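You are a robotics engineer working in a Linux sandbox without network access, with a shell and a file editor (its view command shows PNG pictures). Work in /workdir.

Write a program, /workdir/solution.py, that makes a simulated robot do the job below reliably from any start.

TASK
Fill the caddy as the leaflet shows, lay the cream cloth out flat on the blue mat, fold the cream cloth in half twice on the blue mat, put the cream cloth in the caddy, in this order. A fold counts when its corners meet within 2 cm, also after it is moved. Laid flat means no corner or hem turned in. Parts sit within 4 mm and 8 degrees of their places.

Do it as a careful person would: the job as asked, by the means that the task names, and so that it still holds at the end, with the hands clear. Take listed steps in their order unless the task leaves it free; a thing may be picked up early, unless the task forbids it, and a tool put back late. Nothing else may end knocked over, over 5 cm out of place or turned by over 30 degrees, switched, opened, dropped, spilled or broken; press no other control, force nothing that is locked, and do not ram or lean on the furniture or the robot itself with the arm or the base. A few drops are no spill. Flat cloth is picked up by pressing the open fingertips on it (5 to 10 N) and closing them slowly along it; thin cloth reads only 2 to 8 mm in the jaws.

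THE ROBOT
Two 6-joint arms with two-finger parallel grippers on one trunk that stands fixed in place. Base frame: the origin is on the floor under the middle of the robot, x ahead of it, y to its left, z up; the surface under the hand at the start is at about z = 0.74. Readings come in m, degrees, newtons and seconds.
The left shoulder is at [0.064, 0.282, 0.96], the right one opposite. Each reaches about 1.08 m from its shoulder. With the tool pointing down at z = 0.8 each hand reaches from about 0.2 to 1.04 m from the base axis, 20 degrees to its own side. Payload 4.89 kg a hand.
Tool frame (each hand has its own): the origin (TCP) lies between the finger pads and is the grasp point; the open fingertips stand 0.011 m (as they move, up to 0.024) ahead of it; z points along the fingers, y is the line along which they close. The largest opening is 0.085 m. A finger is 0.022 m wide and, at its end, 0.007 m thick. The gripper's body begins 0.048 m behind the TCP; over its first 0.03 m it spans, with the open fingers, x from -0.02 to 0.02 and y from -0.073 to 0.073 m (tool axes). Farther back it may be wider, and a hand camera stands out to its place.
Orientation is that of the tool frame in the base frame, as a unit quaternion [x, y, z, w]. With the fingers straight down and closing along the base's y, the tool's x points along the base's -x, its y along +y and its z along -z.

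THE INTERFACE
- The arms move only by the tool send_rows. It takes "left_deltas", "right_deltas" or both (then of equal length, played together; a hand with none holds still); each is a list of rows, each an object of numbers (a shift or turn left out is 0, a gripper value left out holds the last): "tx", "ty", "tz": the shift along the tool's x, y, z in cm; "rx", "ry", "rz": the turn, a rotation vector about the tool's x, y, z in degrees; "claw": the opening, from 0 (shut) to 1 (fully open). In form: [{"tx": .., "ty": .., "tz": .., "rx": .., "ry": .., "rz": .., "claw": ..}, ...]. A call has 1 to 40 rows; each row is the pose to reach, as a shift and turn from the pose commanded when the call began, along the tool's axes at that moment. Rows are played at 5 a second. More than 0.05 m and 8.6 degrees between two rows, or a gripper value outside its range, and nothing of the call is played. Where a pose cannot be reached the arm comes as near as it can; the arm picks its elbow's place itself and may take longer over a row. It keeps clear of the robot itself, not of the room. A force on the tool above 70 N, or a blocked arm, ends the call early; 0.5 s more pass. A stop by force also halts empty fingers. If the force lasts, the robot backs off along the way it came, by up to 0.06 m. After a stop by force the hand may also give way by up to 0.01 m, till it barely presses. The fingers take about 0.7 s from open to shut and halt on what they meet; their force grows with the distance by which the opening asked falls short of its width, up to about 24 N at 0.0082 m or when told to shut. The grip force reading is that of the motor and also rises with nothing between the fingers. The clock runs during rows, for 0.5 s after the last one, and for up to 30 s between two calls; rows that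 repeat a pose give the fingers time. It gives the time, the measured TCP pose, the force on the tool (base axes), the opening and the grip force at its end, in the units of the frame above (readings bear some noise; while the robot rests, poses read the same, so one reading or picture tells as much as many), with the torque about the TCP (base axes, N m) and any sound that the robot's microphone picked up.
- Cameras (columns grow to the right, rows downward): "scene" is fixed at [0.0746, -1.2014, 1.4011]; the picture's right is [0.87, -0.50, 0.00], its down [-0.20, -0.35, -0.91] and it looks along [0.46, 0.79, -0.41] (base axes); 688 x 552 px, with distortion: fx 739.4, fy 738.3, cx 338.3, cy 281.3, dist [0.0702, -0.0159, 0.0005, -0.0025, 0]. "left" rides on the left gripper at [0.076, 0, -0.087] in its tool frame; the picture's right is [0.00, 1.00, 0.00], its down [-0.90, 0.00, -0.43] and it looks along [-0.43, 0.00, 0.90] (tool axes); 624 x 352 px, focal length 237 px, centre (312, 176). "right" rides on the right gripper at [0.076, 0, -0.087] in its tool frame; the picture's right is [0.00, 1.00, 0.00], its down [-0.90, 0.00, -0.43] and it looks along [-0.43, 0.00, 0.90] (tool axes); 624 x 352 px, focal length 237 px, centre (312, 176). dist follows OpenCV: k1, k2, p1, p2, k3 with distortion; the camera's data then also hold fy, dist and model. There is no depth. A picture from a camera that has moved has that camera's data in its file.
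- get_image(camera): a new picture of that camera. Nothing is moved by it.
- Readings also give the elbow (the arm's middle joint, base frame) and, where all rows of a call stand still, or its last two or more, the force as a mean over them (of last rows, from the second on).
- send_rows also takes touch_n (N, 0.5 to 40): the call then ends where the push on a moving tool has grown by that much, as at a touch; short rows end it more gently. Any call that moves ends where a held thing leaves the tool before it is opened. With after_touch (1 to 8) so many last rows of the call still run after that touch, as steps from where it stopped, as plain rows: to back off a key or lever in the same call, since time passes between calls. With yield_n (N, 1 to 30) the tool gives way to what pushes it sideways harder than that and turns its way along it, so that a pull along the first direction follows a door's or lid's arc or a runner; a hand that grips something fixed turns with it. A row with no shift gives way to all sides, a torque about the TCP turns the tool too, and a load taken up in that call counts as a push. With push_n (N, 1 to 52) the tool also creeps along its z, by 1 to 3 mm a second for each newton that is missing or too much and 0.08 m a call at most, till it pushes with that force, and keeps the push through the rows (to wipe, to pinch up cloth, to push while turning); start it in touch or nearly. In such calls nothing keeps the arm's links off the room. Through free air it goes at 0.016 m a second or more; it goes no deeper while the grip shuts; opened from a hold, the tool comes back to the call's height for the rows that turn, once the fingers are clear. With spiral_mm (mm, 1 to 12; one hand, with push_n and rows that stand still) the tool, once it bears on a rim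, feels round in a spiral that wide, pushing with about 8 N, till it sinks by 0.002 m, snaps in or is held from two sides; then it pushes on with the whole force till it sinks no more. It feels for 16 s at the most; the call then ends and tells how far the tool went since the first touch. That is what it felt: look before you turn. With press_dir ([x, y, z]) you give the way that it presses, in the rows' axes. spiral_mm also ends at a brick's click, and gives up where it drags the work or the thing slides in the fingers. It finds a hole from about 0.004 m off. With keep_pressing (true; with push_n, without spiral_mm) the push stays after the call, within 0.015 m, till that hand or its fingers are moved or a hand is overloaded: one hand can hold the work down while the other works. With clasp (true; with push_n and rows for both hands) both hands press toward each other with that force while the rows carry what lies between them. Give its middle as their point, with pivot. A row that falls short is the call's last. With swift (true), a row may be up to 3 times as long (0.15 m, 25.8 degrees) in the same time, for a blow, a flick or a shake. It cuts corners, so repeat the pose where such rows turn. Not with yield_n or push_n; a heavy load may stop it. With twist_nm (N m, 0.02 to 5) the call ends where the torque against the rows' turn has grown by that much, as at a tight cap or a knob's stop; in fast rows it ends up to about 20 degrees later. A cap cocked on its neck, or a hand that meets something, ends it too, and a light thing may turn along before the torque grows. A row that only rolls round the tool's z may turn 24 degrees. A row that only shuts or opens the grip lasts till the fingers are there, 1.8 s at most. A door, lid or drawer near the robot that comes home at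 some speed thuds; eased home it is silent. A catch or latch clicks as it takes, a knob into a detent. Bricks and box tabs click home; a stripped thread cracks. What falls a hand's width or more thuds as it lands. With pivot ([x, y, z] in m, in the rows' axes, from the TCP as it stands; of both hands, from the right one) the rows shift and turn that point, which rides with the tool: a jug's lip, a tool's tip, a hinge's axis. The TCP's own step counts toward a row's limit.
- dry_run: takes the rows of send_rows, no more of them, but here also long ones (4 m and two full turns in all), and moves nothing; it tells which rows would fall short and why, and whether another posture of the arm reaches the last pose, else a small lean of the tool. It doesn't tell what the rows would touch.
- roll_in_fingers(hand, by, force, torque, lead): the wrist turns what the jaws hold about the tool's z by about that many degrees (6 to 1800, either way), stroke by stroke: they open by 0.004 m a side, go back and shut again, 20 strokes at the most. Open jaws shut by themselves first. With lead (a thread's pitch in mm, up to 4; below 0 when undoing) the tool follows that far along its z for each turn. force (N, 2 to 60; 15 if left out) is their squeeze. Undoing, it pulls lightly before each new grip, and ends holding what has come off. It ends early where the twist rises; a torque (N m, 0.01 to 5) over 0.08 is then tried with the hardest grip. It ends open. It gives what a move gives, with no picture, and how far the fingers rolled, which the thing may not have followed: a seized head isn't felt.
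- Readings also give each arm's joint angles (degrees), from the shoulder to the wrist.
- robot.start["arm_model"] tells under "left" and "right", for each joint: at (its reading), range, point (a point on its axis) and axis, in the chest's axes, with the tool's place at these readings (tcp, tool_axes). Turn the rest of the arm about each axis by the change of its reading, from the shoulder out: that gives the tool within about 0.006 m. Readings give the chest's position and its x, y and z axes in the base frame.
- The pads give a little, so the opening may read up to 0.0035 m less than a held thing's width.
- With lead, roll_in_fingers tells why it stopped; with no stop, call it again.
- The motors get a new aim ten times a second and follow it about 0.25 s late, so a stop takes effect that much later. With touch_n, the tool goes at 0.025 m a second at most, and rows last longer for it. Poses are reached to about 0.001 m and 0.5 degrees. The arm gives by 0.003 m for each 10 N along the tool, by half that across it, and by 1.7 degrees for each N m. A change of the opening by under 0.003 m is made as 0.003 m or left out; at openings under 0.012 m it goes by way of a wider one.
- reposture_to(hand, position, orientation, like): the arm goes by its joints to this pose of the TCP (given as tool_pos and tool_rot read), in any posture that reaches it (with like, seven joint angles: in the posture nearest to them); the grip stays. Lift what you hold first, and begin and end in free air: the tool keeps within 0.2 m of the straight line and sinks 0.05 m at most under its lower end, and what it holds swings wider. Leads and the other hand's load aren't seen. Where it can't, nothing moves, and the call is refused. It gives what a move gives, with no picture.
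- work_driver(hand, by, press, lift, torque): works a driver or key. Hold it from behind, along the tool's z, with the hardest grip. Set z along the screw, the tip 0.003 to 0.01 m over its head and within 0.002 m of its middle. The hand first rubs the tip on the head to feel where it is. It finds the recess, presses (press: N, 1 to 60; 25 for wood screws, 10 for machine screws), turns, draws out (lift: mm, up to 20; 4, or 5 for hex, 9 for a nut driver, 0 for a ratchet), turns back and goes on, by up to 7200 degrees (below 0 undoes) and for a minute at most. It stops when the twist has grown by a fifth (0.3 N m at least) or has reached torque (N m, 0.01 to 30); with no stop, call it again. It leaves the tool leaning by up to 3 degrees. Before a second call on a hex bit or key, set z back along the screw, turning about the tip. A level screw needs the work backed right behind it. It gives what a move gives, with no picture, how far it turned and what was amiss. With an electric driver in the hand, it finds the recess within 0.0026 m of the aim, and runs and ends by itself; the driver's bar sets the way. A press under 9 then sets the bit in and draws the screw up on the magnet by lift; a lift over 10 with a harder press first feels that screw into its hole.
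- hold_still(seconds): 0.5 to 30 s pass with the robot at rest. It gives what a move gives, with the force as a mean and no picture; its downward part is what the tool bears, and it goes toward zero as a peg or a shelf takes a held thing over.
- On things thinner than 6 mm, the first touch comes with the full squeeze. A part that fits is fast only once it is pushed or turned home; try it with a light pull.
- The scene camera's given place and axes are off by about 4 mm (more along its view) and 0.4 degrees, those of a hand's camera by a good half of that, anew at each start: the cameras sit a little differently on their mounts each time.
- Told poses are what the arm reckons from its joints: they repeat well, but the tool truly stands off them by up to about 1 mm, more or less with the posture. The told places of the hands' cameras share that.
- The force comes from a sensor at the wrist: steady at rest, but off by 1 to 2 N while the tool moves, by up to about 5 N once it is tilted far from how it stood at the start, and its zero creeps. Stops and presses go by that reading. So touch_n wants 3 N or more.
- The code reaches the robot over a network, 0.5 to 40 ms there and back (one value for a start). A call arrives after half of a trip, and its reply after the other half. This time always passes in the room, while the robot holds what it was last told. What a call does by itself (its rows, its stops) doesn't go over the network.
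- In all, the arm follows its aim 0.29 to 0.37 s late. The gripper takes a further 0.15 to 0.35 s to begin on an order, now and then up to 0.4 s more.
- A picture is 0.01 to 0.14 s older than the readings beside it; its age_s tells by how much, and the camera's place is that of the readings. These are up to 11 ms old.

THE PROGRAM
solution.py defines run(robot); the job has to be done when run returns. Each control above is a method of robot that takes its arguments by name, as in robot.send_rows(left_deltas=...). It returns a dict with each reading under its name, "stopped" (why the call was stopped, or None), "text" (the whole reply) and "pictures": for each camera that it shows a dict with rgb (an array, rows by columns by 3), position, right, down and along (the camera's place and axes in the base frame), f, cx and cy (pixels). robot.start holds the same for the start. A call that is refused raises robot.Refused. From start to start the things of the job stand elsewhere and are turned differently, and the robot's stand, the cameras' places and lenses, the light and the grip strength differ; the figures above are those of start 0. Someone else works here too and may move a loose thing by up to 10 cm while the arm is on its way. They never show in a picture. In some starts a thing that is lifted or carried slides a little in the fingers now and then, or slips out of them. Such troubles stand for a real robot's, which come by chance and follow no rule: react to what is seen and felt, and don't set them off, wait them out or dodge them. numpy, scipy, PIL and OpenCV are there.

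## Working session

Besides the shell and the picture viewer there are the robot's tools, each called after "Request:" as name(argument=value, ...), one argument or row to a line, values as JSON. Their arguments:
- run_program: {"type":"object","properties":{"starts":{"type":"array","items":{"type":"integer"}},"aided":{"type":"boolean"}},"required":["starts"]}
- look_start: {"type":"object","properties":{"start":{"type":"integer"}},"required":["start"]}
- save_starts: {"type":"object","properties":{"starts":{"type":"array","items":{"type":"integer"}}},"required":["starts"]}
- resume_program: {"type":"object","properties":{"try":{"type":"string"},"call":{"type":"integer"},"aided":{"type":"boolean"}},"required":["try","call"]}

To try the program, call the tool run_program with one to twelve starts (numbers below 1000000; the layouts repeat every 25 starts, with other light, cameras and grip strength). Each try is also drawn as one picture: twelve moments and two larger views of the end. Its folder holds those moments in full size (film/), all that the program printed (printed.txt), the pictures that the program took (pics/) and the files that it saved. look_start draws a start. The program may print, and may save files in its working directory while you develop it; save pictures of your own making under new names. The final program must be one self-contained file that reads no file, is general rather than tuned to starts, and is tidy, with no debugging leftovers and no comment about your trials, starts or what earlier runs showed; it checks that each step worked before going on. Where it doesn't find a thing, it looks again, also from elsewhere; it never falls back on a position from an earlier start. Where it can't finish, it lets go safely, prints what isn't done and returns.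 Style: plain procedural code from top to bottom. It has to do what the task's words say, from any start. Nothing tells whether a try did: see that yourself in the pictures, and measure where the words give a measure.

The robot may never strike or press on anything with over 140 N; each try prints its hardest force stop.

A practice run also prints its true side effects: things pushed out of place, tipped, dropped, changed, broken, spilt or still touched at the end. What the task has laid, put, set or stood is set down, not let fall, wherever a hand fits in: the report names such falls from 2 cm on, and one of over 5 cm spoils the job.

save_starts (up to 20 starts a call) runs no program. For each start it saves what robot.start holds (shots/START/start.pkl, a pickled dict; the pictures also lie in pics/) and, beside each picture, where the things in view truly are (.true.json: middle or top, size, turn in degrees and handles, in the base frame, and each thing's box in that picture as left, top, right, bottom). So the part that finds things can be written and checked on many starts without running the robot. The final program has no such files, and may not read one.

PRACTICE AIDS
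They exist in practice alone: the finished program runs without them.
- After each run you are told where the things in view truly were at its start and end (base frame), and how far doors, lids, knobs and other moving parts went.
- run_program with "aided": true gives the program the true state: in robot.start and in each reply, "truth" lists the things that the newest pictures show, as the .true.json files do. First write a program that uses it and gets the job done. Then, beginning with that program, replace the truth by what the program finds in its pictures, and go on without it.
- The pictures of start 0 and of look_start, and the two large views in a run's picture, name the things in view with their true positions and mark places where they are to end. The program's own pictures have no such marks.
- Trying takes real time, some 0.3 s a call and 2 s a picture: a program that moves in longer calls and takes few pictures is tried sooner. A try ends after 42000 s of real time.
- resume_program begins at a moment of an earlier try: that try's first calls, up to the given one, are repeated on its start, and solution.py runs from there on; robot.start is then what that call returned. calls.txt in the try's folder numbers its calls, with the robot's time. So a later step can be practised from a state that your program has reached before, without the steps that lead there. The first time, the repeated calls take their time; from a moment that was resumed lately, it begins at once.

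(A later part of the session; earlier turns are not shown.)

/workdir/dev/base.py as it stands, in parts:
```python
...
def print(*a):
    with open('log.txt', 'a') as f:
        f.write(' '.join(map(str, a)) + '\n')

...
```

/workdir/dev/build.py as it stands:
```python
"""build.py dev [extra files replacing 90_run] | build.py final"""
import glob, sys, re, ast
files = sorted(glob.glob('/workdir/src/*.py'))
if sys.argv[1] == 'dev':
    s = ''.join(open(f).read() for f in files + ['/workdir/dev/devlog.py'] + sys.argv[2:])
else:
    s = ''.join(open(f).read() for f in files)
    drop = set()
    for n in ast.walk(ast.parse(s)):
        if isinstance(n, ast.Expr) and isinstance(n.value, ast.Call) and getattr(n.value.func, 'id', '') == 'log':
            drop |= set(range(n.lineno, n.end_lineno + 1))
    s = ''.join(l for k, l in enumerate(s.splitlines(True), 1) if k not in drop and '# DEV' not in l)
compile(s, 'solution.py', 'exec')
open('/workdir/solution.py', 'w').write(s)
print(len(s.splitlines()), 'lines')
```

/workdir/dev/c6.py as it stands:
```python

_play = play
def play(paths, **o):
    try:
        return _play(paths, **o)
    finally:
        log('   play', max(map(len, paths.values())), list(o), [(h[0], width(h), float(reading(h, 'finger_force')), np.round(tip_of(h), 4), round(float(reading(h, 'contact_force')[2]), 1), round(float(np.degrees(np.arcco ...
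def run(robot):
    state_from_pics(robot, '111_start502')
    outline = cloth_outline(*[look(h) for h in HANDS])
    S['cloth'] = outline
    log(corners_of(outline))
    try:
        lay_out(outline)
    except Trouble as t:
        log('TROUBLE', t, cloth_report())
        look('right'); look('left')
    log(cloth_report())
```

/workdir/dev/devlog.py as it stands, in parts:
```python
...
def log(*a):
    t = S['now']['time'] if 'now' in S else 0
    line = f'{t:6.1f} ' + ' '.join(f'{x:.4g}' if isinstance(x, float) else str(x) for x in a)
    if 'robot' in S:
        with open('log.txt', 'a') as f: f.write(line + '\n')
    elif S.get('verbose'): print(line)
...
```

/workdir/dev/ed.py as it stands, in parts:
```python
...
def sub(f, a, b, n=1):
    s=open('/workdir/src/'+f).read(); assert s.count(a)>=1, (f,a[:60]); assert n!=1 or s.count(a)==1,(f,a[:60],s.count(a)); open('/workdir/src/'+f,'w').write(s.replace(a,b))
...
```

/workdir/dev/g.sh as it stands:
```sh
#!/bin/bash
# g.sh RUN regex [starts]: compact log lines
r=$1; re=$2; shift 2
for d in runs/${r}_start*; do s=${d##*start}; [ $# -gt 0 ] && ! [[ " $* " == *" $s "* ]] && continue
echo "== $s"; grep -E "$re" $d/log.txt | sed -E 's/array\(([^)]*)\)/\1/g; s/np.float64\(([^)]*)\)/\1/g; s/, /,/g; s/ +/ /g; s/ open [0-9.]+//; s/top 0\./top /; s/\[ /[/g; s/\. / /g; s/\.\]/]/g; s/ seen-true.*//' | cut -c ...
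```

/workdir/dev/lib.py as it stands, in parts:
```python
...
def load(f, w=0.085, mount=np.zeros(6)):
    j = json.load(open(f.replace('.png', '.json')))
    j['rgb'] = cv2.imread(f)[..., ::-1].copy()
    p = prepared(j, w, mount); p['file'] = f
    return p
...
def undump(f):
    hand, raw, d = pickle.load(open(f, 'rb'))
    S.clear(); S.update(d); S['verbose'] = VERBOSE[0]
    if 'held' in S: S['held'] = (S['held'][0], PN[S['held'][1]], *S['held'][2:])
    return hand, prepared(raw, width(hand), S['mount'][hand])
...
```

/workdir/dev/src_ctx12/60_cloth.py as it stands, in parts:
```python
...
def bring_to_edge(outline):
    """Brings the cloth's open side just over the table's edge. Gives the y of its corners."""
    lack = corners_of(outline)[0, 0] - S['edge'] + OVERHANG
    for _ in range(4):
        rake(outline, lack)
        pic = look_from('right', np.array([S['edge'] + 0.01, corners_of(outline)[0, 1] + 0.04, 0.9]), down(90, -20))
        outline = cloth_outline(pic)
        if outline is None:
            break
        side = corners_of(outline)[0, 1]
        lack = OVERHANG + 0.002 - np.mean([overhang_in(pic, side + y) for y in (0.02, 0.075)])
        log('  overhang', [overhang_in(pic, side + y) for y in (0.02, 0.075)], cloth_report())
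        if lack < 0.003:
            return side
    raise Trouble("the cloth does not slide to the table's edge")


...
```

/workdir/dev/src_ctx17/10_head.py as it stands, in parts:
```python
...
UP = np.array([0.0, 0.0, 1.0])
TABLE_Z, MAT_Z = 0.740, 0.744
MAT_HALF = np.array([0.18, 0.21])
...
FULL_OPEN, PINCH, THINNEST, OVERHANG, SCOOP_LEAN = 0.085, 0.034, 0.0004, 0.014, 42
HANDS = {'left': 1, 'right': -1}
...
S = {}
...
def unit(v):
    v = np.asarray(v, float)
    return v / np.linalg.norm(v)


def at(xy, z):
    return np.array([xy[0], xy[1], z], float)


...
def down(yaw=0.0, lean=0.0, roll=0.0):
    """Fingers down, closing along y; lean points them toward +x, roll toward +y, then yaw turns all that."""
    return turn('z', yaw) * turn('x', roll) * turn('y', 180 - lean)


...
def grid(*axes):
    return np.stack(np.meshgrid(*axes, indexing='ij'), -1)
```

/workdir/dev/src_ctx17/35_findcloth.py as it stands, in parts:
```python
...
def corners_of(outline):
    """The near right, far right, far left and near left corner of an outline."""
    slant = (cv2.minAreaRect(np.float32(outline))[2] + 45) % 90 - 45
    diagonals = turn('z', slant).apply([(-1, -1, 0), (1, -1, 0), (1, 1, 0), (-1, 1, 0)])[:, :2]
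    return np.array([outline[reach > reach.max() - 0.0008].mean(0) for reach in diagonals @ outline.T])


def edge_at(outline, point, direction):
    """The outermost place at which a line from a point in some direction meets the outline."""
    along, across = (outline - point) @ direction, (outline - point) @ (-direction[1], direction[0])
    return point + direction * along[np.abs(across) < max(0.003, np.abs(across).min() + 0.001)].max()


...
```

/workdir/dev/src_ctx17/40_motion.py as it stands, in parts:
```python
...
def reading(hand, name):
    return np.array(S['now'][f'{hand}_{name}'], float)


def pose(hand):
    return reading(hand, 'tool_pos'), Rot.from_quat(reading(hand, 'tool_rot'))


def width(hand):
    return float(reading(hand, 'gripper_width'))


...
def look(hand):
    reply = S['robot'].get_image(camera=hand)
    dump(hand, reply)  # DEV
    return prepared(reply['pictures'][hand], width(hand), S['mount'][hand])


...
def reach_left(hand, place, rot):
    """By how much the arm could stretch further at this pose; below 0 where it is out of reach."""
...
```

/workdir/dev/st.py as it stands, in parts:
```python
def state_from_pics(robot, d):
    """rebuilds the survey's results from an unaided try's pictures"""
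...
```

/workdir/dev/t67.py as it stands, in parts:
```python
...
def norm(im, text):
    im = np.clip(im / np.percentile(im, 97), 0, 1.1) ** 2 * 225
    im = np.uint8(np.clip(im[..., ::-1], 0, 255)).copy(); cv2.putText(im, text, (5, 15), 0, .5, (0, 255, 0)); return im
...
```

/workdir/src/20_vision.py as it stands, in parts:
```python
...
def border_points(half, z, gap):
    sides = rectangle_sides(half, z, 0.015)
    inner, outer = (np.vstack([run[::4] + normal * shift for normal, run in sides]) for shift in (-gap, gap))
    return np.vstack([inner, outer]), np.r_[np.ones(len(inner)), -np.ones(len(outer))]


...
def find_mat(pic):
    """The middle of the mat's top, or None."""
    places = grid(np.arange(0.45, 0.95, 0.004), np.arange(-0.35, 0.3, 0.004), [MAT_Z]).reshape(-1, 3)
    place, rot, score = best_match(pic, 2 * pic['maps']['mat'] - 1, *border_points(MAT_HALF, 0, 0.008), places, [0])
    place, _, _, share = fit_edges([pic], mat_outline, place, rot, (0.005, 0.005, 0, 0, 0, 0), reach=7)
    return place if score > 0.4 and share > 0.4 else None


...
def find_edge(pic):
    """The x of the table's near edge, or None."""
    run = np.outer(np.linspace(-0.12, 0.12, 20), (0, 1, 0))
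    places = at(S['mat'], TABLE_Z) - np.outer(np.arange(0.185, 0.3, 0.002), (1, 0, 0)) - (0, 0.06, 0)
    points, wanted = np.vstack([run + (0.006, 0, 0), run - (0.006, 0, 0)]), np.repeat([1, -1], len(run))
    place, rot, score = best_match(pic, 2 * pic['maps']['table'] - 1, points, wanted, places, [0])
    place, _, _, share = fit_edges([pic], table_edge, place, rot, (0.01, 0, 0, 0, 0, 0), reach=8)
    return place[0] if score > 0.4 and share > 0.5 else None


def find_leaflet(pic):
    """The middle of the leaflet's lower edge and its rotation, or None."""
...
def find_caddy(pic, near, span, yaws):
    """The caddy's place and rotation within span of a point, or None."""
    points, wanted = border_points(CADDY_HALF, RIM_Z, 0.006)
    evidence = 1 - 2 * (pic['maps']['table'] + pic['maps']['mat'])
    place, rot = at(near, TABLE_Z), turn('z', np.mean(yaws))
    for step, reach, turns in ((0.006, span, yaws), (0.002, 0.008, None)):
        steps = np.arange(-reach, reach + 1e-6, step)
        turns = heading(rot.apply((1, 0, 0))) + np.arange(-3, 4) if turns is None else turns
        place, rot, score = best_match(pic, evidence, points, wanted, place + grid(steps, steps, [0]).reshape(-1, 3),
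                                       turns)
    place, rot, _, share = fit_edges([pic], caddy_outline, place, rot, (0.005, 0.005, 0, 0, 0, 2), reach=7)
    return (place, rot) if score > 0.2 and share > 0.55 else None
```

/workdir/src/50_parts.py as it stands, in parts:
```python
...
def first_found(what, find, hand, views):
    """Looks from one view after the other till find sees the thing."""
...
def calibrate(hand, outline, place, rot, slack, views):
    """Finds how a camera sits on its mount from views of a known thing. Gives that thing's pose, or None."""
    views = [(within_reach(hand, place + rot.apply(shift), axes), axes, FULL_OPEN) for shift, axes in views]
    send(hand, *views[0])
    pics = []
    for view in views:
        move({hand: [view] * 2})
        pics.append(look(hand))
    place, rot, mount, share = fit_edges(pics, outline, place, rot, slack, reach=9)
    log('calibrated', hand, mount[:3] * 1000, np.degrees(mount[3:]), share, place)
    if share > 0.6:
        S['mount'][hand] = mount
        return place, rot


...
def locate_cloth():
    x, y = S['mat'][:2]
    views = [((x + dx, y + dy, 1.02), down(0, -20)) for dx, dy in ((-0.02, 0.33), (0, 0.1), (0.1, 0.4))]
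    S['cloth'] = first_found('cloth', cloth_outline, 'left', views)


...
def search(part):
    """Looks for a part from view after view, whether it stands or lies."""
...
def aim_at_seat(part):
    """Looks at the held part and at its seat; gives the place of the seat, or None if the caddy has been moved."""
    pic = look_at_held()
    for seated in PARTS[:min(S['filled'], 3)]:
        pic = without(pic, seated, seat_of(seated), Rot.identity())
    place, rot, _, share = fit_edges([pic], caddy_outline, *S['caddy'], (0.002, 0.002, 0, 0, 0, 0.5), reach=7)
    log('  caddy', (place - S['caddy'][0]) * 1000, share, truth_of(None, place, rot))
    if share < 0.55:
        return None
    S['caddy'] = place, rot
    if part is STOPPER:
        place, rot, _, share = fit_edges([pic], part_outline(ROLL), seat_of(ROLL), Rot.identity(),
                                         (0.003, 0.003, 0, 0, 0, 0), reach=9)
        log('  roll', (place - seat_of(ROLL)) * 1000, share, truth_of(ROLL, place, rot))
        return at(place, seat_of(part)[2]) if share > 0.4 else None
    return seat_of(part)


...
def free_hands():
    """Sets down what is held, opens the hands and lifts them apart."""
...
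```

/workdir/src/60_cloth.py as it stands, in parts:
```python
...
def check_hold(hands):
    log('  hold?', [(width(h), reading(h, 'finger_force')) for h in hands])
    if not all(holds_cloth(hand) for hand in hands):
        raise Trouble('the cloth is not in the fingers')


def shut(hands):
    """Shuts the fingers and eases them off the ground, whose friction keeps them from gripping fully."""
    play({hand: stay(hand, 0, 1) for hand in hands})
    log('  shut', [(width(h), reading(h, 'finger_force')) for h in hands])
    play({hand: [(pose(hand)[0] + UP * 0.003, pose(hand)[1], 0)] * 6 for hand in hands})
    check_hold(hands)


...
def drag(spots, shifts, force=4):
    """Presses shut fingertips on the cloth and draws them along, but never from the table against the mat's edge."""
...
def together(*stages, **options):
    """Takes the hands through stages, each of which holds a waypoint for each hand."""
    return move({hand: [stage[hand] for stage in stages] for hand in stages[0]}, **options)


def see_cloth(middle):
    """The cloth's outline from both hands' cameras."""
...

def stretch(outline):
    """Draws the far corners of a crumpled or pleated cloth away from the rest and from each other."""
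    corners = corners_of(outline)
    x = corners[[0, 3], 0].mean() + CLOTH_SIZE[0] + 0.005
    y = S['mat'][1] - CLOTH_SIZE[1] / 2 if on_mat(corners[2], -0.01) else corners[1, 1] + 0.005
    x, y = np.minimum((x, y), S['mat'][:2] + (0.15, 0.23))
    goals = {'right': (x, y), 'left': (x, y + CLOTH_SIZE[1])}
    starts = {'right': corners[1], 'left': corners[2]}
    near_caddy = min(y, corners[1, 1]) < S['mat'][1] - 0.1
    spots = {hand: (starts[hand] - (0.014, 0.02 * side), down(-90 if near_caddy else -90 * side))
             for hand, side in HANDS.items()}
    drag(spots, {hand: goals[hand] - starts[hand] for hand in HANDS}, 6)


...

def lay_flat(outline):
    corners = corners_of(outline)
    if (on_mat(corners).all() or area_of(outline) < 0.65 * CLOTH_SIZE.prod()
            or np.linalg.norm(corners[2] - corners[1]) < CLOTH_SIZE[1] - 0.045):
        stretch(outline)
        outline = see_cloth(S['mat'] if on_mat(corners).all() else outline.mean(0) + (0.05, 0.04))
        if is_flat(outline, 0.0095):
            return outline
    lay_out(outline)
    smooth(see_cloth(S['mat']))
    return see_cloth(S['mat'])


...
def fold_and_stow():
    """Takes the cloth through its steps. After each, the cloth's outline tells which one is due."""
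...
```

```bash
cd /workdir; W=260 dev/g.sh 112 '.'; sed -n 156,170p runs/111_start502/calls.txt | tr '\n' ';'; echo; cat runs/112_start502/calls.txt | tail -15 | tr '\n' ';'
```

```text
== 502
 305.2 [[0.5751 0.1665]
 [0.8416 0.165 ]
 [0.8441 0.4975]
 [0.5671 0.4945]]
 310.0 play 4 [] [('l',0.0346,0.1,[0.8041,0.473 ,0.8009],0.0,0),('r',0.0338,0.1,[0.8019,0.1895,0.8049],-0.1,20)] None
 311.0 play 2 [] [('l',0.0346,0.2,[0.8041,0.473 ,0.8009],0.0,0),('r',0.0338,0.0,[0.802 ,0.1894,0.8049],0.0,20)] None
 311.9 play 1 [] [('l',0.0346,0.2,[0.8042,0.474 ,0.7767],0.9,0),('r',0.0338,0.1,[0.8014,0.1897,0.7804],-0.5,20)] None
 313.9 play 7 ['touch_n'] [('l',0.0346,0.1,[0.8044,0.4739,0.7436],1.2,0),('r',0.0338,0.0,[0.8015,0.1889,0.7465],0.4,20)] None
 315.2 play 3 ['push_n'] [('l',0.0346,0.2,[0.8046,0.4741,0.7415],4.8,0),('r',0.0346,0.9,[0.8024,0.1905,0.7447],8.4,20)] None
 315.2 press [(0.7414564078678916,4.8),(0.7446888947602985,8.4)]
 318.0 play 7 ['push_n'] [('l',0.0057,0.4,[0.8046,0.474 ,0.7412],7.0,0),('r',0.0061,2.3,[0.8021,0.1916,0.7447],7.9,20)] None
 319.2 play 1 [] [('l',0.0019,28.8,[0.8049,0.4742,0.7411],6.4,0),('r',0.0019,27.7,[0.8024,0.1918,0.7445],8.3,20)] None
 319.2 shut [(0.0019,28.8),(0.0019,27.7)]
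 321.1 play 6 [] [('l',0.0019,28.8,[0.8038,0.4733,0.7415],1.6,0),('r',0.0019,27.5,[0.8021,0.1915,0.7445],4.2,20)] None
 321.1 hold? [(0.0019,28.8),(0.0019,27.5)]
 325.9 play 21 [] [('l',0.0019,29.1,[0.5595,0.0898,0.9951],1.3,0),('r',0.0019,28.1,[0.5557,-0.1991, 0.9926],-0.6,0)] None
 325.9 hang [(0.0019,29.1),(0.0019,28.1)] true [[-170,-152,23],[-168,-168,226],[-158,168,225],[-180,184,29]] top 1.007 sides 204 336 198 336
 329.8 play 16 [] [('l',0.0019,28.7,[0.8336,0.0899,0.7795],0.2,45),('r',0.0019,27.7,[0.835 ,-0.1993, 0.7806],1.3,45)] None
 331.5 play 5 [] [('l',0.0019,28.6,[0.8304,0.0893,0.7567],1.5,45),('r',0.0019,27.7,[0.8302,-0.1985, 0.7565],3.5,45)] None
 334.1 play 10 [] [('l',0.0148,0.1,[0.8054,0.0893,0.831 ],-0.1,45),('r',0.0148,0.0,[0.8052,-0.1993, 0.8308],0.6,45)] None
 334.1 true [[-101,-163,1],[139,-167,2],[135,166,1],[-109,176,3]] top 771 sides 240 333 244 339
156 305.2 s send_rows;157 305.2 s get_image;158 305.3 s get_image;159 307.7 s send_rows;160 308.7 s send_rows;161 309.6 s send_rows;162 311.6 s send_rows;163 312.9 s send_rows;164 316.2 s send_rows;165 321.8 s send_rows;166 323.7 s send_rows;167 325.2 s send_rows;168 326.8 s send_rows;169 329.9 s send_rows;170 334.5 s send_rows;
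156 305.2 s send_rows;157 307.5 s get_image;158 307.6 s get_image;159 310.0 s send_rows;160 311.0 s send_rows;161 311.9 s send_rows;162 313.9 s send_rows;163 315.2 s send_rows;164 318.0 s send_rows;165 319.2 s send_rows;166 321.1 s send_rows;167 325.9 s send_rows;168 329.8 s send_rows;169 331.5 s send_rows;170 334.1 s send_rows;
```

```bash
cd /workdir && cat > dev/c7.py <<'EOF'

exec(open('/workdir/dev/c6.py').read().split('def run')[0])
def run(robot):
    S.clear(); S.update(robot=robot, now=robot.start, mount={hand: np.zeros(6) for hand in HANDS}, parts={}, filled=5, done=0, mat=np.array([0.7253, -0.055, 0.744]), edge=0.5106)
    print(robot.start['text'])
    hands = HANDS
    look('right')
    try:
        play({hand: [(pose(hand)[0] + UP * 0.003, pose(hand)[1], 0)] * 6 for hand in hands})
        for k in range(4):
            together({hand: (pose(hand)[0] + UP * 0.015, None, 0) for hand in HANDS})
            look('right')
    except Trouble as t:
        log('TROUBLE', t)
EOF
python3 dev/build.py dev dev/c7.py; grep -n "" runs/111_start503/calls.txt | awk -F'[: ]' '{if (p && $3-p>0) printf "%s:%.1f%s ", $2, $3-p, substr($5,1,1); p=$3}' | cut -d' ' -f150-215
```

```text
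1710 lines
187:0.9s 188:2.0s 189:3.2s 190:4.9s 192:4.0s 194:0.1g 195:2.5s 196:1.9s 197:0.8s 198:2.4s 199:1.1s 200:1.2s 201:2.1s 202:4.5s 203:2.0s 204:4.8s 206:4.0s 208:0.1g 209:2.3s 210:1.0s 211:1.0s 212:2.0s 213:1.2s 214:3.0s 215:5.7s 216:1.8s 217:5.0s 218:3.8s 219:1.5s 220:2.6s 221:4.0s 223:0.1g 224:2.1s 225:1.0s 226:0.8s 227:2.0s 228:1.2s 229:1.3s 230:3.6s 231:0.8s 232:3.6s 234:0.2g 235:5.4s 236:1.1s 237:0.8s 238:2.0s 239:1.2s 240:1.8s 241:1.0s 242:7.4s 244:0.1g 245:2.0s 246:1.0s 247:0.8s 248:2.0s 249:1.2s 250:3.4s 251:1.3s 252:1.8s 253:3.4s 254:3.8s 255:1.6s 256:2.8s 257:4.2s 259:0.2g 260:2.3s
```

Request:
resume_program(
  try="111_start502",
  call=165,
  aided=true,
)

```text
start 502: the program ran to its end; ended at 328 s after 10 calls; force stops 0; side effects: pressing cloth is still touched; picture: runs/113_start502/film.png
truly, at the start (base frame, m): blue starch bottle middle [0.777, 0.313, 0.803], turned -34.0 degrees; yellow stain stick middle [0.881, 0.375, 0.786], turned 103.0 degrees; round clothes brush middle [0.865, 0.235, 0.793], turned -140.0 degrees; green lint roll middle [1.036, 0.256, 0.79], turned 7.0 degrees; orange stopper middle [0.704, 0.453, 0.752], turned 163.0 degrees; cream cloth middle [0.638, 0.274, 0.752], its own corners [[0.55, 0.393, 0.743], [0.557, 0.166, 0.741], [0.689, 0.156, 0.741], [0.715, 0.388, 0.741]], 41% lying open; blue mat top [0.725, -0.055, 0.744], turned -90.0 degrees; caddy top [0.673, -0.425, 0.744], turned -90.0 degrees; caddy middle [0.71, -0.425, 0.772], turned -90.0 degrees
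truly, at the end (base frame, m): blue starch bottle middle [0.818, -0.331, 0.808], turned 10.0 degrees; yellow stain stick middle [0.819, -0.391, 0.791], turned 148.0 degrees; round clothes brush middle [0.818, -0.452, 0.798], turned -95.0 degrees; green lint roll middle [0.821, -0.516, 0.795], turned 54.0 degrees; orange stopper middle [0.821, -0.516, 0.843], turned -152.0 degrees; cream cloth middle [0.73, 0.336, 0.756], its own corners [[0.597, 0.508, 0.743], [0.597, 0.176, 0.741], [0.813, 0.169, 0.773], [0.81, 0.497, 0.774]], 79% lying open; blue mat top [0.725, -0.055, 0.744], turned -90.0 degrees; caddy top [0.673, -0.425, 0.744], turned -90.0 degrees; leaflet middle [1.06, -0.077, 0.873], turned -89.0 degrees
time: 321.8
left_tool_pos: [0.8043, 0.4742, 0.7652]
left_tool_rot: [0.707, 0.707, 0.004, 0.002]
left_contact_force: [0.3, 0.4, 6.4]
left_mean force: [0.31, 0.5, 6.4]
left_torque: [-0.1, 0.07, 0.0]
left_gripper_width: 0.0019
left_finger_force: 28.9
left_joint angles: [-14.5, 48.6, 0.0, 78.3, 127.4, 90.1, -104.5]
left_elbow: [0.37, 0.4931, 1.241]
right_tool_pos: [0.803, 0.183, 0.7672]
right_tool_rot: [-0.696, 0.697, 0.122, 0.12]
right_contact_force: [-0.7, -0.9, 7.1]
right_mean force: [-0.49, -1.21, 7.07]
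right_torque: [0.06, 0.0, -0.01]
right_gripper_width: 0.0065
right_finger_force: 4.4
right_joint angles: [26.6, 77.3, 0.0, 23.5, 109.8, 72.4, -62.0]
right_elbow: [0.4281, -0.2278, 1.0531]
left joints allow a turn about the tool's z of: [70.0, -280.0]
right joints allow a turn about the tool's z of: [230.0, -110.0]
chest position: [-0.0002, -0.0001, 0.9599]
chest axes: [[1.0, 0.0, 0.0004], [0.0, 1.0, 0.0001], [-0.0004, -0.0001, 1.0]]
```

```bash
cd /workdir; W=260 dev/g.sh 113 '.'; python3 - <<'EOF'
import glob,re
# history of the grips at 'shut' and 'hold?' in dev logs since plan Z
import collections
rows=[]
for f in sorted(glob.glob('/workdir/runs/*/log.txt')):
    r=int(f.split('/')[3][:3])
    if r<71: continue
    L=open(f).read().splitlines(); step=''
    for i,l in enumerate(L):
        if 'STEP' in l: step=l.split()[-1]
        if '  shut ' in l:
            a=[float(x) for x in re.findall(r'\d+\.\d+',l.split('shut')[1].replace('float64',''))]
            b=[float(x) for x in re.findall(r'\d+\.\d+',L[i+1].split('hold?')[1].replace('float64',''))] if 'hold?' in L[i+1] else []
            lost=any(('TROUBLE' in m and 'left the tool' in m) for m in L[i+1:i+6]); sett=any('SETTLED' in m for m in L[i+1:i+6])
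            rows.append((f.split('/')[3],step,a,b,lost,sett))
print(len(rows))
for n,step,a,b,lost,sett in rows:
    if min(a[1::2])<20 or lost or sett: print(n,step,a,b,'LOST' if lost else '', 'settled' if sett else '')
EOF
```

```text
== 502
 323.8 play 6 [] [('l',0.0019,29.1,[0.8034,0.4745,0.7414],1.0,0),('r',0.0065,4.1,[0.803 ,0.1912,0.7446],4.6,20)] None
 325.3 play 1 [] [('l',0.0019,28.9,[0.8036,0.4745,0.7563],0.2,0),('r',0.0015,28.4,[0.803 ,0.1912,0.7582],-0.4,20)] None
 326.3 play 1 [] [('l',0.0019,29.2,[0.8036,0.4744,0.7711],-0.3,0),('r',0.0015,29.1,[0.8028,0.1909,0.7727],-0.4,20)] None
 327.2 play 1 [] [('l',0.0019,28.8,[0.8035,0.4744,0.7863],0.8,0),('r',0.0015,28.9,[0.803 ,0.1913,0.7883],-0.4,20)] None
 328.2 play 1 [] [('l',0.0019,29.0,[0.8033,0.4745,0.801 ],0.4,0),('r',0.0015,28.7,[0.8029,0.1913,0.8031],-0.1,20)] None
279
073_start0 lay_flat [0.0019, 16.5, 0.0019, 21.1] [0.0019, 16.2, 0.0019]  
073_start0 lay_flat [0.0089, 3.7, 0.0, 10.1] [0.0084, 3.5, 0.0, 9.9]  
073_start0 lay_flat [0.0084, 4.9, 0.0, 10.6] [0.0084, 4.4, 0.0, 10.8]  
073_start0 lay_flat [0.0024, 0.0016, 21.5] [0.0019, 21.2, 0.0016, 22.1]  
073_start0 lay_flat [0.0019, 15.2, 0.0019, 19.8] [0.0019, 14.8, 0.0019, 19.8]  
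073_start1 lay_flat [0.0021, 0.0021, 32.4] [0.0021, 0.0021, 31.9]  
073_start2 lay_flat [0.0019, 0.0019, 30.5] [0.0019, 29.3, 0.0019, 30.4]  
073_start20 lay_flat [0.0059, 0.0015, 36.6] [0.0015, 36.7, 0.0015, 37.1]  
073_start6 lay_flat [0.002, 0.002, 27.9] [0.002, 24.4, 0.002, 28.1]  
073_start6 lay_flat [0.002, 0.002, 19.6] [0.002, 27.6, 0.002, 19.5]  
074_start17 lay_flat [0.0019, 0.0015, 38.1] [0.0019, 35.6, 0.0015, 37.8]  
074_start22 lay_flat [0.0019, 0.0019, 28.8] [0.0019, 28.5, 0.0016]  
074_start22 lay_flat [0.0029, 28.6, 0.0029, 9.8] [0.0029, 29.3, 0.0029, 9.9]  
074_start26 lay_flat [0.0019, 18.4, 0.0019] [0.0019, 17.9, 0.0019, 18.8]  
074_start26 first_fold [0.0019, 20.1, 0.0019, 18.4] [0.0019, 19.8, 0.0019, 18.2]  
074_start4 lay_flat [0.0019, 0.0017, 34.1] [0.0019, 27.2, 0.0017, 33.5]  
074_start9 lay_flat [0.0019, 39.5, 0.0015, 42.3] [0.0019, 0.0015, 42.7]  settled
075_start17 lay_flat [0.0019, 0.0015, 40.5] [0.0015, 39.5, 0.0015, 40.4]  
075_start18 first_fold [0.0045, 3.7, 0.0019, 26.2] [0.0019, 26.8, 0.0019, 26.6]  
075_start2 lay_flat [0.0084, 6.7, 0.0019, 33.9] [0.0076, 3.4, 0.0019, 33.3]  settled
075_start3 lay_flat [0.0072, 4.5, 0.002, 27.1] [0.0016, 27.6, 0.002]  
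088_start22 lay_flat [0.0019, 0.0019, 28.7] [0.0019, 28.5, 0.0019, 28.8]  
088_start26 lay_flat [0.0019, 18.7, 0.0019] [0.0019, 18.8, 0.0019, 17.8]  
088_start26 first_fold [0.0019, 19.7, 0.0019, 16.5] [0.0019, 19.1, 0.0019]  
088_start44 lay_flat [0.0022, 0.0022, 42.6] [0.0022, 0.0022, 41.8]  
088_start44 lay_flat [0.0014, 41.5, 0.0, 16.4] [0.0014, 41.5, 0.0]  
088_start44 lay_flat [0.0022, 32.9, 0.0, 15.5] [0.0022, 33.6, 0.0, 15.7]  
088_start44 lay_flat [0.0022, 28.6, 0.0, 15.4] [0.0022, 28.6, 0.0, 15.2]  
088_start44 lay_flat [0.0014, 41.9, 0.0, 10.6] [0.0014, 41.6, 0.0, 9.9]  
096_start201 lay_flat [0.002, 0.002, 28.4] [0.002, 27.4, 0.002, 27.7]  
096_start204 first_fold [0.0016, 0.002] [0.0016, 40.6, 0.002, 34.3]  
096_start206 first_fold [0.0022, 0.0022, 38.2] [0.0022, 36.7, 0.0022, 38.2]  
096_start208 lay_flat [0.0016, 0.002, 37.7] [0.0016, 37.6, 0.002]  
096_start212 first_fold [0.002, 22.4, 0.002, 19.9] [0.002, 22.2, 0.002]  
096_start217 lay_flat [0.0021, 0.0017, 33.6] [0.0021, 31.1, 0.0017]  
096_start217 first_fold [0.0021, 0.0021, 38.6] [0.0021, 33.8, 0.0021, 38.4]  
101_start213 lay_flat [0.002, 0.002, 26.7] [0.002, 24.7, 0.002, 26.3]  
101_start215 first_fold [0.0016, 0.002, 35.6] [0.0016, 38.6, 0.002, 35.3]  
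101_start222 lay_flat [0.0021, 0.0021, 29.5] [0.0021, 25.5, 0.0015, 29.3]  
102_start230 lay_flat [0.0019, 0.0019, 27.8] [0.0019, 32.7, 0.0019, 28.3]  
102_start231 first_fold [0.002, 17.6, 0.002, 25.1] [0.002, 17.4, 0.002, 25.9]  
102_start245 lay_flat [0.002, 0.0015, 37.6] [0.002, 35.2, 0.0015, 37.7]  
103_start255 lay_flat [0.002, 0.002, 25.8] [0.002, 25.5, 0.002, 26.2]  
103_start259 lay_flat [0.002, 23.4, 0.002, 18.9] [0.002, 22.9, 0.002, 19.5]  
```

```bash
cd /workdir && python3 - <<'EOF'
exec(open('/workdir/dev/ed.py').read())
sub('60_cloth.py', """    play({hand: [(pose(hand)[0] + UP * 0.003, pose(hand)[1], 0)] * 6 for hand in hands})
    check_hold(hands)
""", """    for _ in range(4):
        play({hand: [(pose(hand)[0] + UP * 0.003, pose(hand)[1], 0)] * 6 for hand in hands})
        log('  eased', [(width(h), reading(h, 'finger_force')) for h in hands])
        if all(width(hand) < THINNEST or reading(hand, 'finger_force') > 12 for hand in hands):
            break
    check_hold(hands)
""")
sub('60_cloth.py', '''def stretch(outline):
''', '''def fetch(outline):
    """Draws a cloth that is too far out for the right hand to the table's edge, beside the mat. Tells if it had to."""
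    shift = np.minimum((S['edge'], S['mat'][1] + MAT_HALF[1] + 0.01) - outline.min(0), 0)
    spare = reach_left('right', at(corners_of(outline)[1] + (-0.04, 0.016), 0.765), down(90, 20))
    log('  fetch?', shift, spare)
    if spare > 0.008 or np.linalg.norm(shift) < 0.02:
        return False
    start = edge_at(outline, outline.mean(0), unit(shift)) - 0.04 * unit(shift)
    drag({'left': (start, down())}, {'left': shift})
    return True


def stretch(outline):
''')
sub('60_cloth.py', '''def lay_flat(outline):
    corners = corners_of(outline)
''', '''def lay_flat(outline):
    if fetch(outline):
        locate_cloth()
        outline = see_cloth(S['cloth'].mean(0) + (0.03, 0))
    corners = corners_of(outline)
''')
EOF
cat > dev/c8.py <<'EOF'

def run(robot):
    state_from_pics(robot, '111_start' + os.getcwd().split('start')[-1])
    if width('left') < 0.01:
        try:
            shut(HANDS)
            together({hand: (pose(hand)[0] + UP * 0.03, None, 0) for hand in HANDS}, {hand: (pose(hand)[0] + UP * 0.15 - (0.03, 0, 0), None, 0) for hand in HANDS}, step=0.035)
            check_hold(HANDS)
        except Trouble as t:
            log('TROUBLE', t)
        return
    try:
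        fold_and_stow()
    except Trouble as t:
        log('GAVE UP', t)
    free_hands()
EOF
python3 dev/build.py dev dev/st.py dev/c8.py
```

```text
1752 lines
```

Request:
resume_program(
  try="111_start502",
  call=165,
  aided=true,
)

```text
start 502: the program ran to its end; ended at 330 s after 4 calls; force stops 0; side effects: pressing cloth is still touched; picture: runs/114_start502/film.png
truly, at the start (base frame, m): blue starch bottle middle [0.777, 0.313, 0.803], turned -34.0 degrees; yellow stain stick middle [0.881, 0.375, 0.786], turned 103.0 degrees; round clothes brush middle [0.865, 0.235, 0.793], turned -140.0 degrees; green lint roll middle [1.036, 0.256, 0.79], turned 7.0 degrees; orange stopper middle [0.704, 0.453, 0.752], turned 163.0 degrees; cream cloth middle [0.638, 0.274, 0.752], its own corners [[0.55, 0.393, 0.743], [0.557, 0.166, 0.741], [0.689, 0.156, 0.741], [0.715, 0.388, 0.741]], 41% lying open; blue mat top [0.725, -0.055, 0.744], turned -90.0 degrees; caddy top [0.673, -0.425, 0.744], turned -90.0 degrees; caddy middle [0.71, -0.425, 0.772], turned -90.0 degrees
truly, at the end (base frame, m): blue starch bottle middle [0.818, -0.331, 0.808], turned 10.0 degrees; yellow stain stick middle [0.819, -0.391, 0.791], turned 148.0 degrees; round clothes brush middle [0.818, -0.452, 0.798], turned -95.0 degrees; green lint roll middle [0.821, -0.516, 0.795], turned 54.0 degrees; orange stopper middle [0.821, -0.516, 0.843], turned -152.0 degrees; cream cloth middle [0.745, 0.336, 0.811], its own corners [[0.648, 0.505, 0.743], [0.653, 0.177, 0.741], [0.781, 0.17, 0.867], [0.787, 0.497, 0.869]], 47% lying open; blue mat top [0.725, -0.055, 0.744], turned -90.0 degrees; caddy top [0.673, -0.425, 0.744], turned -90.0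 degrees; leaflet middle [1.06, -0.077, 0.873], turned -89.0 degrees
```

Request:
resume_program(
  try="111_start502",
  call=169,
  aided=true,
)

```text
start 502: the program ran to its end; ended at 522 s after 91 calls; force stops 0; side effects: none; picture: runs/115_start502/film.png
truly, at the start (base frame, m): blue starch bottle middle [0.777, 0.313, 0.803], turned -34.0 degrees; yellow stain stick middle [0.881, 0.375, 0.786], turned 103.0 degrees; round clothes brush middle [0.865, 0.235, 0.793], turned -140.0 degrees; green lint roll middle [1.036, 0.256, 0.79], turned 7.0 degrees; orange stopper middle [0.704, 0.453, 0.752], turned 163.0 degrees; cream cloth middle [0.638, 0.274, 0.752], its own corners [[0.55, 0.393, 0.743], [0.557, 0.166, 0.741], [0.689, 0.156, 0.741], [0.715, 0.388, 0.741]], 41% lying open; blue mat top [0.725, -0.055, 0.744], turned -90.0 degrees; caddy top [0.673, -0.425, 0.744], turned -90.0 degrees; caddy middle [0.71, -0.425, 0.772], turned -90.0 degrees
truly, at the end (base frame, m): blue starch bottle middle [0.818, -0.331, 0.808], turned 10.0 degrees; yellow stain stick middle [0.819, -0.391, 0.791], turned 148.0 degrees; round clothes brush middle [0.818, -0.452, 0.798], turned -95.0 degrees; green lint roll middle [0.821, -0.516, 0.795], turned 54.0 degrees; orange stopper middle [0.821, -0.516, 0.843], turned -152.0 degrees; cream cloth middle [0.677, -0.42, 0.749], its own corners [[0.652, -0.525, 0.746], [0.663, -0.52, 0.749], [0.662, -0.522, 0.746], [0.648, -0.518, 0.746]], 27% lying open; blue mat top [0.725, -0.055, 0.744], turned -90.0 degrees; caddy top [0.673, -0.425, 0.744], turned -90.0 degrees; caddy middle [0.71, -0.425, 0.772], turned -90.0 degrees
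```

```bash
cd /workdir; W=200 dev/g.sh 114 '.'; W=170 dev/g.sh 115 'STEP|fetch|cloth |eased|TROUBLE|END'
```

```text
== 502
 324.8 shut [(0.0019,28.9),(0.0065,4.3)]
 326.7 eased [(0.0019,29.4),(0.0065,3.9)]
 328.5 eased [(0.0019,29.2),(0.0019,28.5)]
 328.5 hold? [(0.0019,29.2),(0.0019,28.5)]
 330.2 hold? [(0.0019,28.9),(0.0019,28.2)]
== 502
 340.7 cloth 0.07704 true [[-123,247,-3],[151,266,-3],[80,560,-4],[-120,584,-1]] top 779 sides 275 302 201 337
 340.7 STEP lay_flat
 340.7 fetch? [-0.092 -0.024] -0.03602
 362.6 cloth 0.09042 true [[-211,224,-3],[60,226,-3],[57,556,-3],[-215,560,-1]] top 749 sides 271 330 272 336
 375.9 eased [(0.0019,28.5),(0.0019,28.1)]
 392.6 cloth 0.07985 true [[-107,-161,1],[131,-167,1],[126,167,1],[-110,176,3]] top 775 sides 238 334 236 337
 407.5 cloth 0.09371 true [[-166,-162,1],[112,-168,1],[114,169,1],[-166,178,4]] top 749 sides 278 337 280 340
 407.5 STEP first_fold
 423.8 eased [(0.0019,28.2),(0.0019,29.)]
 439.3 cloth 0.04335 true [[-226,-42,-5],[52,-37,2],[46,-35,1],[-230,-45,-15]] top 757 B-T near [-4 -3 -10] far [-6 2]
 439.3 STEP second_fold
 469.3 cloth 0.02473 at [-173,-28,3] [[7,-1,2],[-1,-4,-2],[-6,7,-1],[1,-4,0]] top 764 SPREAD 16
 469.3 STEP stow
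 519.8 END at [-69,-466,3] [[7,1,2],[6,-1,-1],[-8,3,-1],[-4,-4,-1]] top 769 SPREAD 15
```

```bash
cd /workdir && cat > dev/t83.py <<'EOF'
exec(open('/workdir/dev/lib.py').read())
from multiprocessing import Pool
REC=[]
_bm,_fe=best_match,fit_edges
def best_match(*a,**k):
    r=_bm(*a,**k); REC.append(r[2]); return r
def fit_edges(*a,**k):
    r=_fe(*a,**k); REC.append(r[3]); return r
def one(d):
    S.clear(); S.update(filled=0); out={}
    R, L = (sorted(glob.glob(f'{d}/pics/*_{h}.png'))[1:] for h in ('right', 'left'))
    if not L: return d,None
    R = [f for f in R if os.path.basename(f) < os.path.basename(L[0])]
    z=np.zeros(6)
    def rec(n,f):
        REC.clear(); r=f(); out[n]=list(REC[-2:]); return r
    S['mat']=rec('mat0',lambda:find_mat(load(R[0])))
    S['caddy']=rec('caddy0',lambda:find_caddy(load(R[1]), S['mat'][:2] + (0, -0.35), 0.17, np.arange(-30, 31, 3)))
    *S['caddy'], m, _ = rec('calR',lambda:fit_edges([load(f) for f in R[-8:-3]], caddy_outline, *S['caddy'], (0.005, 0.005, 0, 0, 0, 2), reach=9))
    S['mat']=rec('mat1',lambda:find_mat(load(R[-3],mount=m)))
    S['edge']=rec('edge',lambda:find_edge(load(R[-2],mount=m)))
    S['leaflet']=rec('leaflet',lambda:find_leaflet(load(R[-1],mount=m)))
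    rec('calL',lambda:fit_edges([load(f) for f in L[:3]], mat_outline, S['mat'], Rot.identity(), (0.0007, 0.0007, 0, 0, 0, 0), reach=9))
    out['materr']=list(((S['mat'][:2]-(0.025,-0.005)+0.025)%0.05-0.025)*1000)
    out['edgeerr']=[(S['edge']-S['mat'][0]+0.215)*1000]
    return d,out
if __name__=='__main__':
    ds=sorted(glob.glob('runs/111_*')+glob.glob('runs/10[4568]_*')+glob.glob('runs/10[123]_*'))
    with Pool(2) as P: res=[r for r in P.map(one,ds) if r[1]]
    print(len(res))
    for k in res[0][1]:
        A=np.array([r[1][k] for r in res])
        for j in range(A.shape[1]):
            o=np.argsort(A[:,j]); print(f'{k:8s}{j}', 'min', np.round(A[o[:4],j],2), res[o[0]][0][5:], 'median', round(np.median(A[:,j]),2), 'max', np.round(A[o[-2:],j],2))
EOF
time python3 dev/t83.py; python3 - <<'EOF'
import glob,re,numpy as np,collections
D=collections.defaultdict(list)
for f in sorted(glob.glob('/workdir/runs/*/log.txt')):
    if int(f.split('/')[3][:3])<96: continue
    n=f.split('/')[3]
    for l in open(f):
        l=l.replace('np.float64','')
        if m:=re.search(r'  caddy \[.*?\] ([\d.]+)',l): D['aim caddy (.55)'].append((float(m[1]),n))
        if m:=re.search(r'  roll \[.*?\] ([\d.]+)',l): D['aim roll (.4)'].append((float(m[1]),n))
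        if m:=re.search(r'seated\? (.*) ([-\d.e]+)$',l): D['seated (.15) '+m[1]].append((float(m[2]),n))
        if m:=re.search(r'in bin ([\d.]+) ([\d.]+)',l): D['bin in (.2)'].append((float(m[1]),n)); D['-bin out (.02)'].append((-float(m[2]),n))
for k,v in D.items():
    v.sort(); print(k,len(v),[(round(a,2),n) for a,n in v[:4]],'median',v[len(v)//2][0])
EOF
```

```text
aim caddy (.55) 221 [(0.64, '110_start403'), (0.67, '103_start264'), (0.67, '109_start409'), (0.67, '110_start418')] median 0.8421
seated (.15) starch bottle 46 [(0.49, '108_start403'), (0.5, '101_start219'), (0.5, '103_start257'), (0.5, '103_start260')] median 0.59847265
seated (.15) stain stick 44 [(0.62, '103_start255'), (0.62, '108_start414'), (0.63, '103_start264'), (0.63, '109_start409')] median 0.66420954
seated (.15) clothes brush 44 [(0.43, '096_start212'), (0.44, '101_start227'), (0.44, '103_start263'), (0.44, '096_start204')] median 0.47452185
seated (.15) lint roll 42 [(0.9, '101_start221'), (0.91, '103_start263'), (0.91, '096_start201'), (0.92, '096_start209')] median 0.9252064
aim roll (.4) 39 [(0.74, '101_start220'), (0.74, '103_start264'), (0.79, '096_start204'), (0.79, '103_start255')] median 0.8543
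seated (.15) stopper 32 [(0.45, '103_start263'), (0.5, '103_start255'), (0.51, '101_start224'), (0.53, '096_start209')] median 0.6285863
bin in (.2) 36 [(0.42, '103_start264'), (0.44, '097_start212'), (0.44, '098_start212'), (0.45, '096_start218')] median 0.4744
-bin out (.02) 36 [(-0.0, '096_start200'), (-0.0, '096_start201'), (-0.0, '096_start202'), (-0.0, '096_start203')] median -0.0multiprocessing.pool.RemoteTraceback: 
"""
Traceback (most recent call last):
  File "/workdir/dev/t83.py", line 17, in one
    S['mat']=rec('mat0',lambda:find_mat(load(R[0])))
             ~~~^^^^^^^^^^^^^^^^^^^^^^^^^^^^^^^^^^^^
  File "/workdir/dev/t83.py", line 16, in rec
    REC.clear(); r=f(); out[n]=list(REC[-2:]); return r
                   ~^^
  File "/workdir/dev/t83.py", line 17, in <lambda>
    S['mat']=rec('mat0',lambda:find_mat(load(R[0])))
                                             ~^^^
IndexError: list index out of range
"""

The above exception was the direct cause of the following exception:

Traceback (most recent call last):
  File "/workdir/dev/t83.py", line 29, in <module>
    with Pool(2) as P: res=[r for r in P.map(one,ds) if r[1]]
                                       ~~~~~^^^^^^^^
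IndexError: list index out of range

real	1m14.052s
user	1m55.442s
sys	0m11.529s
```

```bash
cd /workdir && sed -i 's/^    z=np.zeros(6)$/    if len(R)<10: return d,None/' dev/t83.py && time python3 dev/t83.py 2>&1 | tail -22
```

```text
63
mat0    0 min [0.57 0.59 0.6  0.61] 108_start418 median 0.73 max [0.91 0.91]
mat0    1 min [0.62 0.62 0.64 0.65] 108_start409 median 0.8 max [0.9  0.91]
caddy0  0 min [0.77 0.84 0.85 0.88] 108_start418 median 0.92 max [0.94 0.94]
caddy0  1 min [0.71 0.73 0.74 0.77] 103_start255 median 0.87 max [0.92 0.93]
calR    0 min [0.77 0.79 0.8  0.8 ] 106_start324 median 0.86 max [0.89 0.89]
mat1    0 min [0.58 0.59 0.6  0.62] 108_start418 median 0.73 max [0.91 0.91]
mat1    1 min [0.46 0.47 0.49 0.5 ] 108_start414 median 0.66 max [0.8  0.83]
edge    0 min [0.99 0.99 0.99 0.99] 106_start324 median 0.99 max [0.99 0.99]
edge    1 min [0.53 0.64 0.78 0.8 ] 105_start319 median 0.92 max [1. 1.]
leaflet 0 min [0.57 0.61 0.62 0.64] 105_start319 median 0.75 max [0.95 0.95]
calL    0 min [0.64 0.68 0.68 0.68] 105_start322 median 0.76 max [0.86 0.87]
materr  0 min [-1.3  -1.11 -0.93 -0.87] 105_start314 median 0.36 max [2.51 2.84]
materr  1 min [-1.28 -1.01 -0.86 -0.59] 103_start258 median 0.58 max [1.73 1.77]
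edgeerr 0 min [-0.83 -0.51 -0.5  -0.44] 105_start313 median 0.34 max [1.25 1.54]
real	1m12.795s
user	2m8.882s
sys	0m12.332s
```

```bash
cd /workdir && cat > dev/t84.py <<'EOF'
exec(open('/workdir/dev/lib.py').read())
from multiprocessing import Pool
def one(d):
    S.clear(); S.update(filled=0); out={}
    R, L = (sorted(glob.glob(f'{d}/pics/*_{h}.png'))[1:] for h in ('right', 'left'))
    if not L: return d,None
    R = [f for f in R if os.path.basename(f) < os.path.basename(L[0])]
    if len(R)<10: return d,None
    S['mat']=find_mat(load(R[0]))
    S['caddy']=find_caddy(load(R[1]), S['mat'][:2] + (0, -0.35), 0.17, np.arange(-30, 31, 3))
    *S['caddy'], m, _ = fit_edges([load(f) for f in R[-8:-3]], caddy_outline, *S['caddy'], (0.005, 0.005, 0, 0, 0, 2), reach=9)
    pic=load(R[-3],mount=m)
    places = grid(np.arange(0.45, 0.95, 0.004), np.arange(-0.35, 0.3, 0.004), [MAT_Z]).reshape(-1, 3)
    for gap,reach,ms in ((0.005,5,(0,0)),(0.008,7,(0,0)),(0.008,5,(0,0))):
        place, rot, score = best_match(pic, 2 * pic['maps']['mat'] - 1, *border_points(MAT_HALF, 0, gap), places, [0])
        p, _, _, share = fit_edges([dict(pic,slack=ms)], mat_outline, place, rot, (0.005, 0.005, 0, 0, 0, 0), reach=reach)
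        out[str((gap,reach))]=[share,*(((p[:2]-(0.025,-0.005)+0.025)%0.05-0.025)*1000)]
    return d,out
if __name__=='__main__':
    ds=sorted(glob.glob('runs/111_*')+glob.glob('runs/10[4568]_*')+glob.glob('runs/10[123]_*'))
    with Pool(2) as P: res=[r for r in P.map(one,ds) if r[1]]
    for k in res[0][1]:
        A=np.array([r[1][k] for r in res])
        print(k,'share min',A[:,0].min().round(2),'mean',A[:,1:].mean(0).round(2),'sd',A[:,1:].std(0).round(2),'max',np.abs(A[:,1:]).max(0).round(2), res[np.argmax(A[:,1])][0])
EOF
python3 dev/t84.py
```

```text
(0.005, 5) share min 0.45 mean [0.31 0.51] sd [0.8  0.67] max [2.82 1.79] runs/105_start313
(0.008, 7) share min 0.46 mean [0.31 0.52] sd [0.8  0.64] max [2.84 1.77] runs/105_start313
(0.008, 5) share min 0.49 mean [0.31 0.6 ] sd [0.83 0.95] max [2.82 5.95] runs/105_start313
```

```bash
cd /workdir && python3 - <<'EOF'
exec(open('/workdir/dev/ed.py').read())
sub('20_vision.py', "return place if score > 0.4 and share > 0.4 else None", "return place if score > 0.4 and share > 0.25 else None")
sub('20_vision.py', "return place[0] if score > 0.4 and share > 0.5 else None", "return place[0] if score > 0.7 and share > 0.3 else None")
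sub('20_vision.py', "return (place, rot) if score > 0.2 and share > 0.55 else None", "return (place, rot) if score > 0.2 and share > 0.5 else None")
sub('50_parts.py', "    if share > 0.6:\n", "    if share > 0.5:\n")
sub('50_parts.py', "    if share < 0.55:\n", "    if share < 0.5:\n")
EOF
python3 - <<'EOF'
import glob,re,numpy as np
rows=[];sp=[]
for f in sorted(glob.glob('/workdir/runs/*/log.txt')):
    if int(f.split('/')[3][:3])<88: continue
    L=open(f).read().replace('float64','').splitlines()
    for i,l in enumerate(L):
        if 'scooped' in l and 'hold?' in L[i+1]:
            a=[float(x) for x in re.findall(r'\d+\.\d*',L[i+1].split('hold?')[1])]
            rows.append((min(a[1::2]),a,f.split('/')[3]))
        if ' END ' in l and (m:=re.search(r'SPREAD (\d+)',l)): sp.append(int(m[1]))
rows.sort(); print(len(rows)); [print(r) for r in rows[:6]]
print(np.bincount(sp))
EOF
python3 - <<'EOF'
# find_caddy in a filled caddy (before stow) on the unaided tries
exec(open('/workdir/dev/lib.py').read())
import pickle
REC=[]
_fe=fit_edges
def fit_edges(*a,**k):
    r=_fe(*a,**k); REC.append(r[3]); return r
out=[]
for d in sorted(glob.glob('runs/09[6-9]_*')+glob.glob('runs/10[1-3]_*')+glob.glob('runs/115_*')):
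    for f in sorted(glob.glob(d+'/d*first_found.pkl'))[-1:]:
        hand,pic=undump(f)
        if hand=='right' and S['filled']==5:
            REC.clear(); r=find_caddy(pic,S['mat'][:2]+(0,-0.35),0.17,np.arange(-30,31,3)); out.append((round(REC[-1],2),d[5:]))
print(sorted(out)[:6],len(out))
EOF
```

```text
98
(4.0, [0.004, 4.0], '102_start242')
(4.6, [0.0044, 4.6], '096_start208')
(5.5, [0.004, 5.5], '101_start215')
(8.9, [0.0079, 8.9], '097_start212')
(12.3, [0.0036, 12.3], '101_start227')
(13.3, [0.0024, 13.3, 0.002, 27.6], '096_start203')
[ 0  0  0  0  0  0  0  0  1 10  2  3  6  4  2  5  4  4  3  0  1  0  1  1
  1  0  0  0  0  0  0  0  0  0  0  0  0  0  0  0  0  0  0  0  0  0  0  0
  0  0  0  0  0  0  0  0  0  0  0  0  0  0  0  0  0  0  0  0  0  0  0  0
  0  0  0  0  0  0  0  0  0  0  0  0  0  0  0  0  0  0  0  0  0  0  0  0
  0  0  0  0  0  0  1  0  0  0  0  0  0  1]
[(0.68, '103_start264'), (0.71, '101_start214'), (0.74, '097_start212'), (0.8, '096_start204'), (0.8, '096_start206'), (0.8, '102_start245')] 35
```

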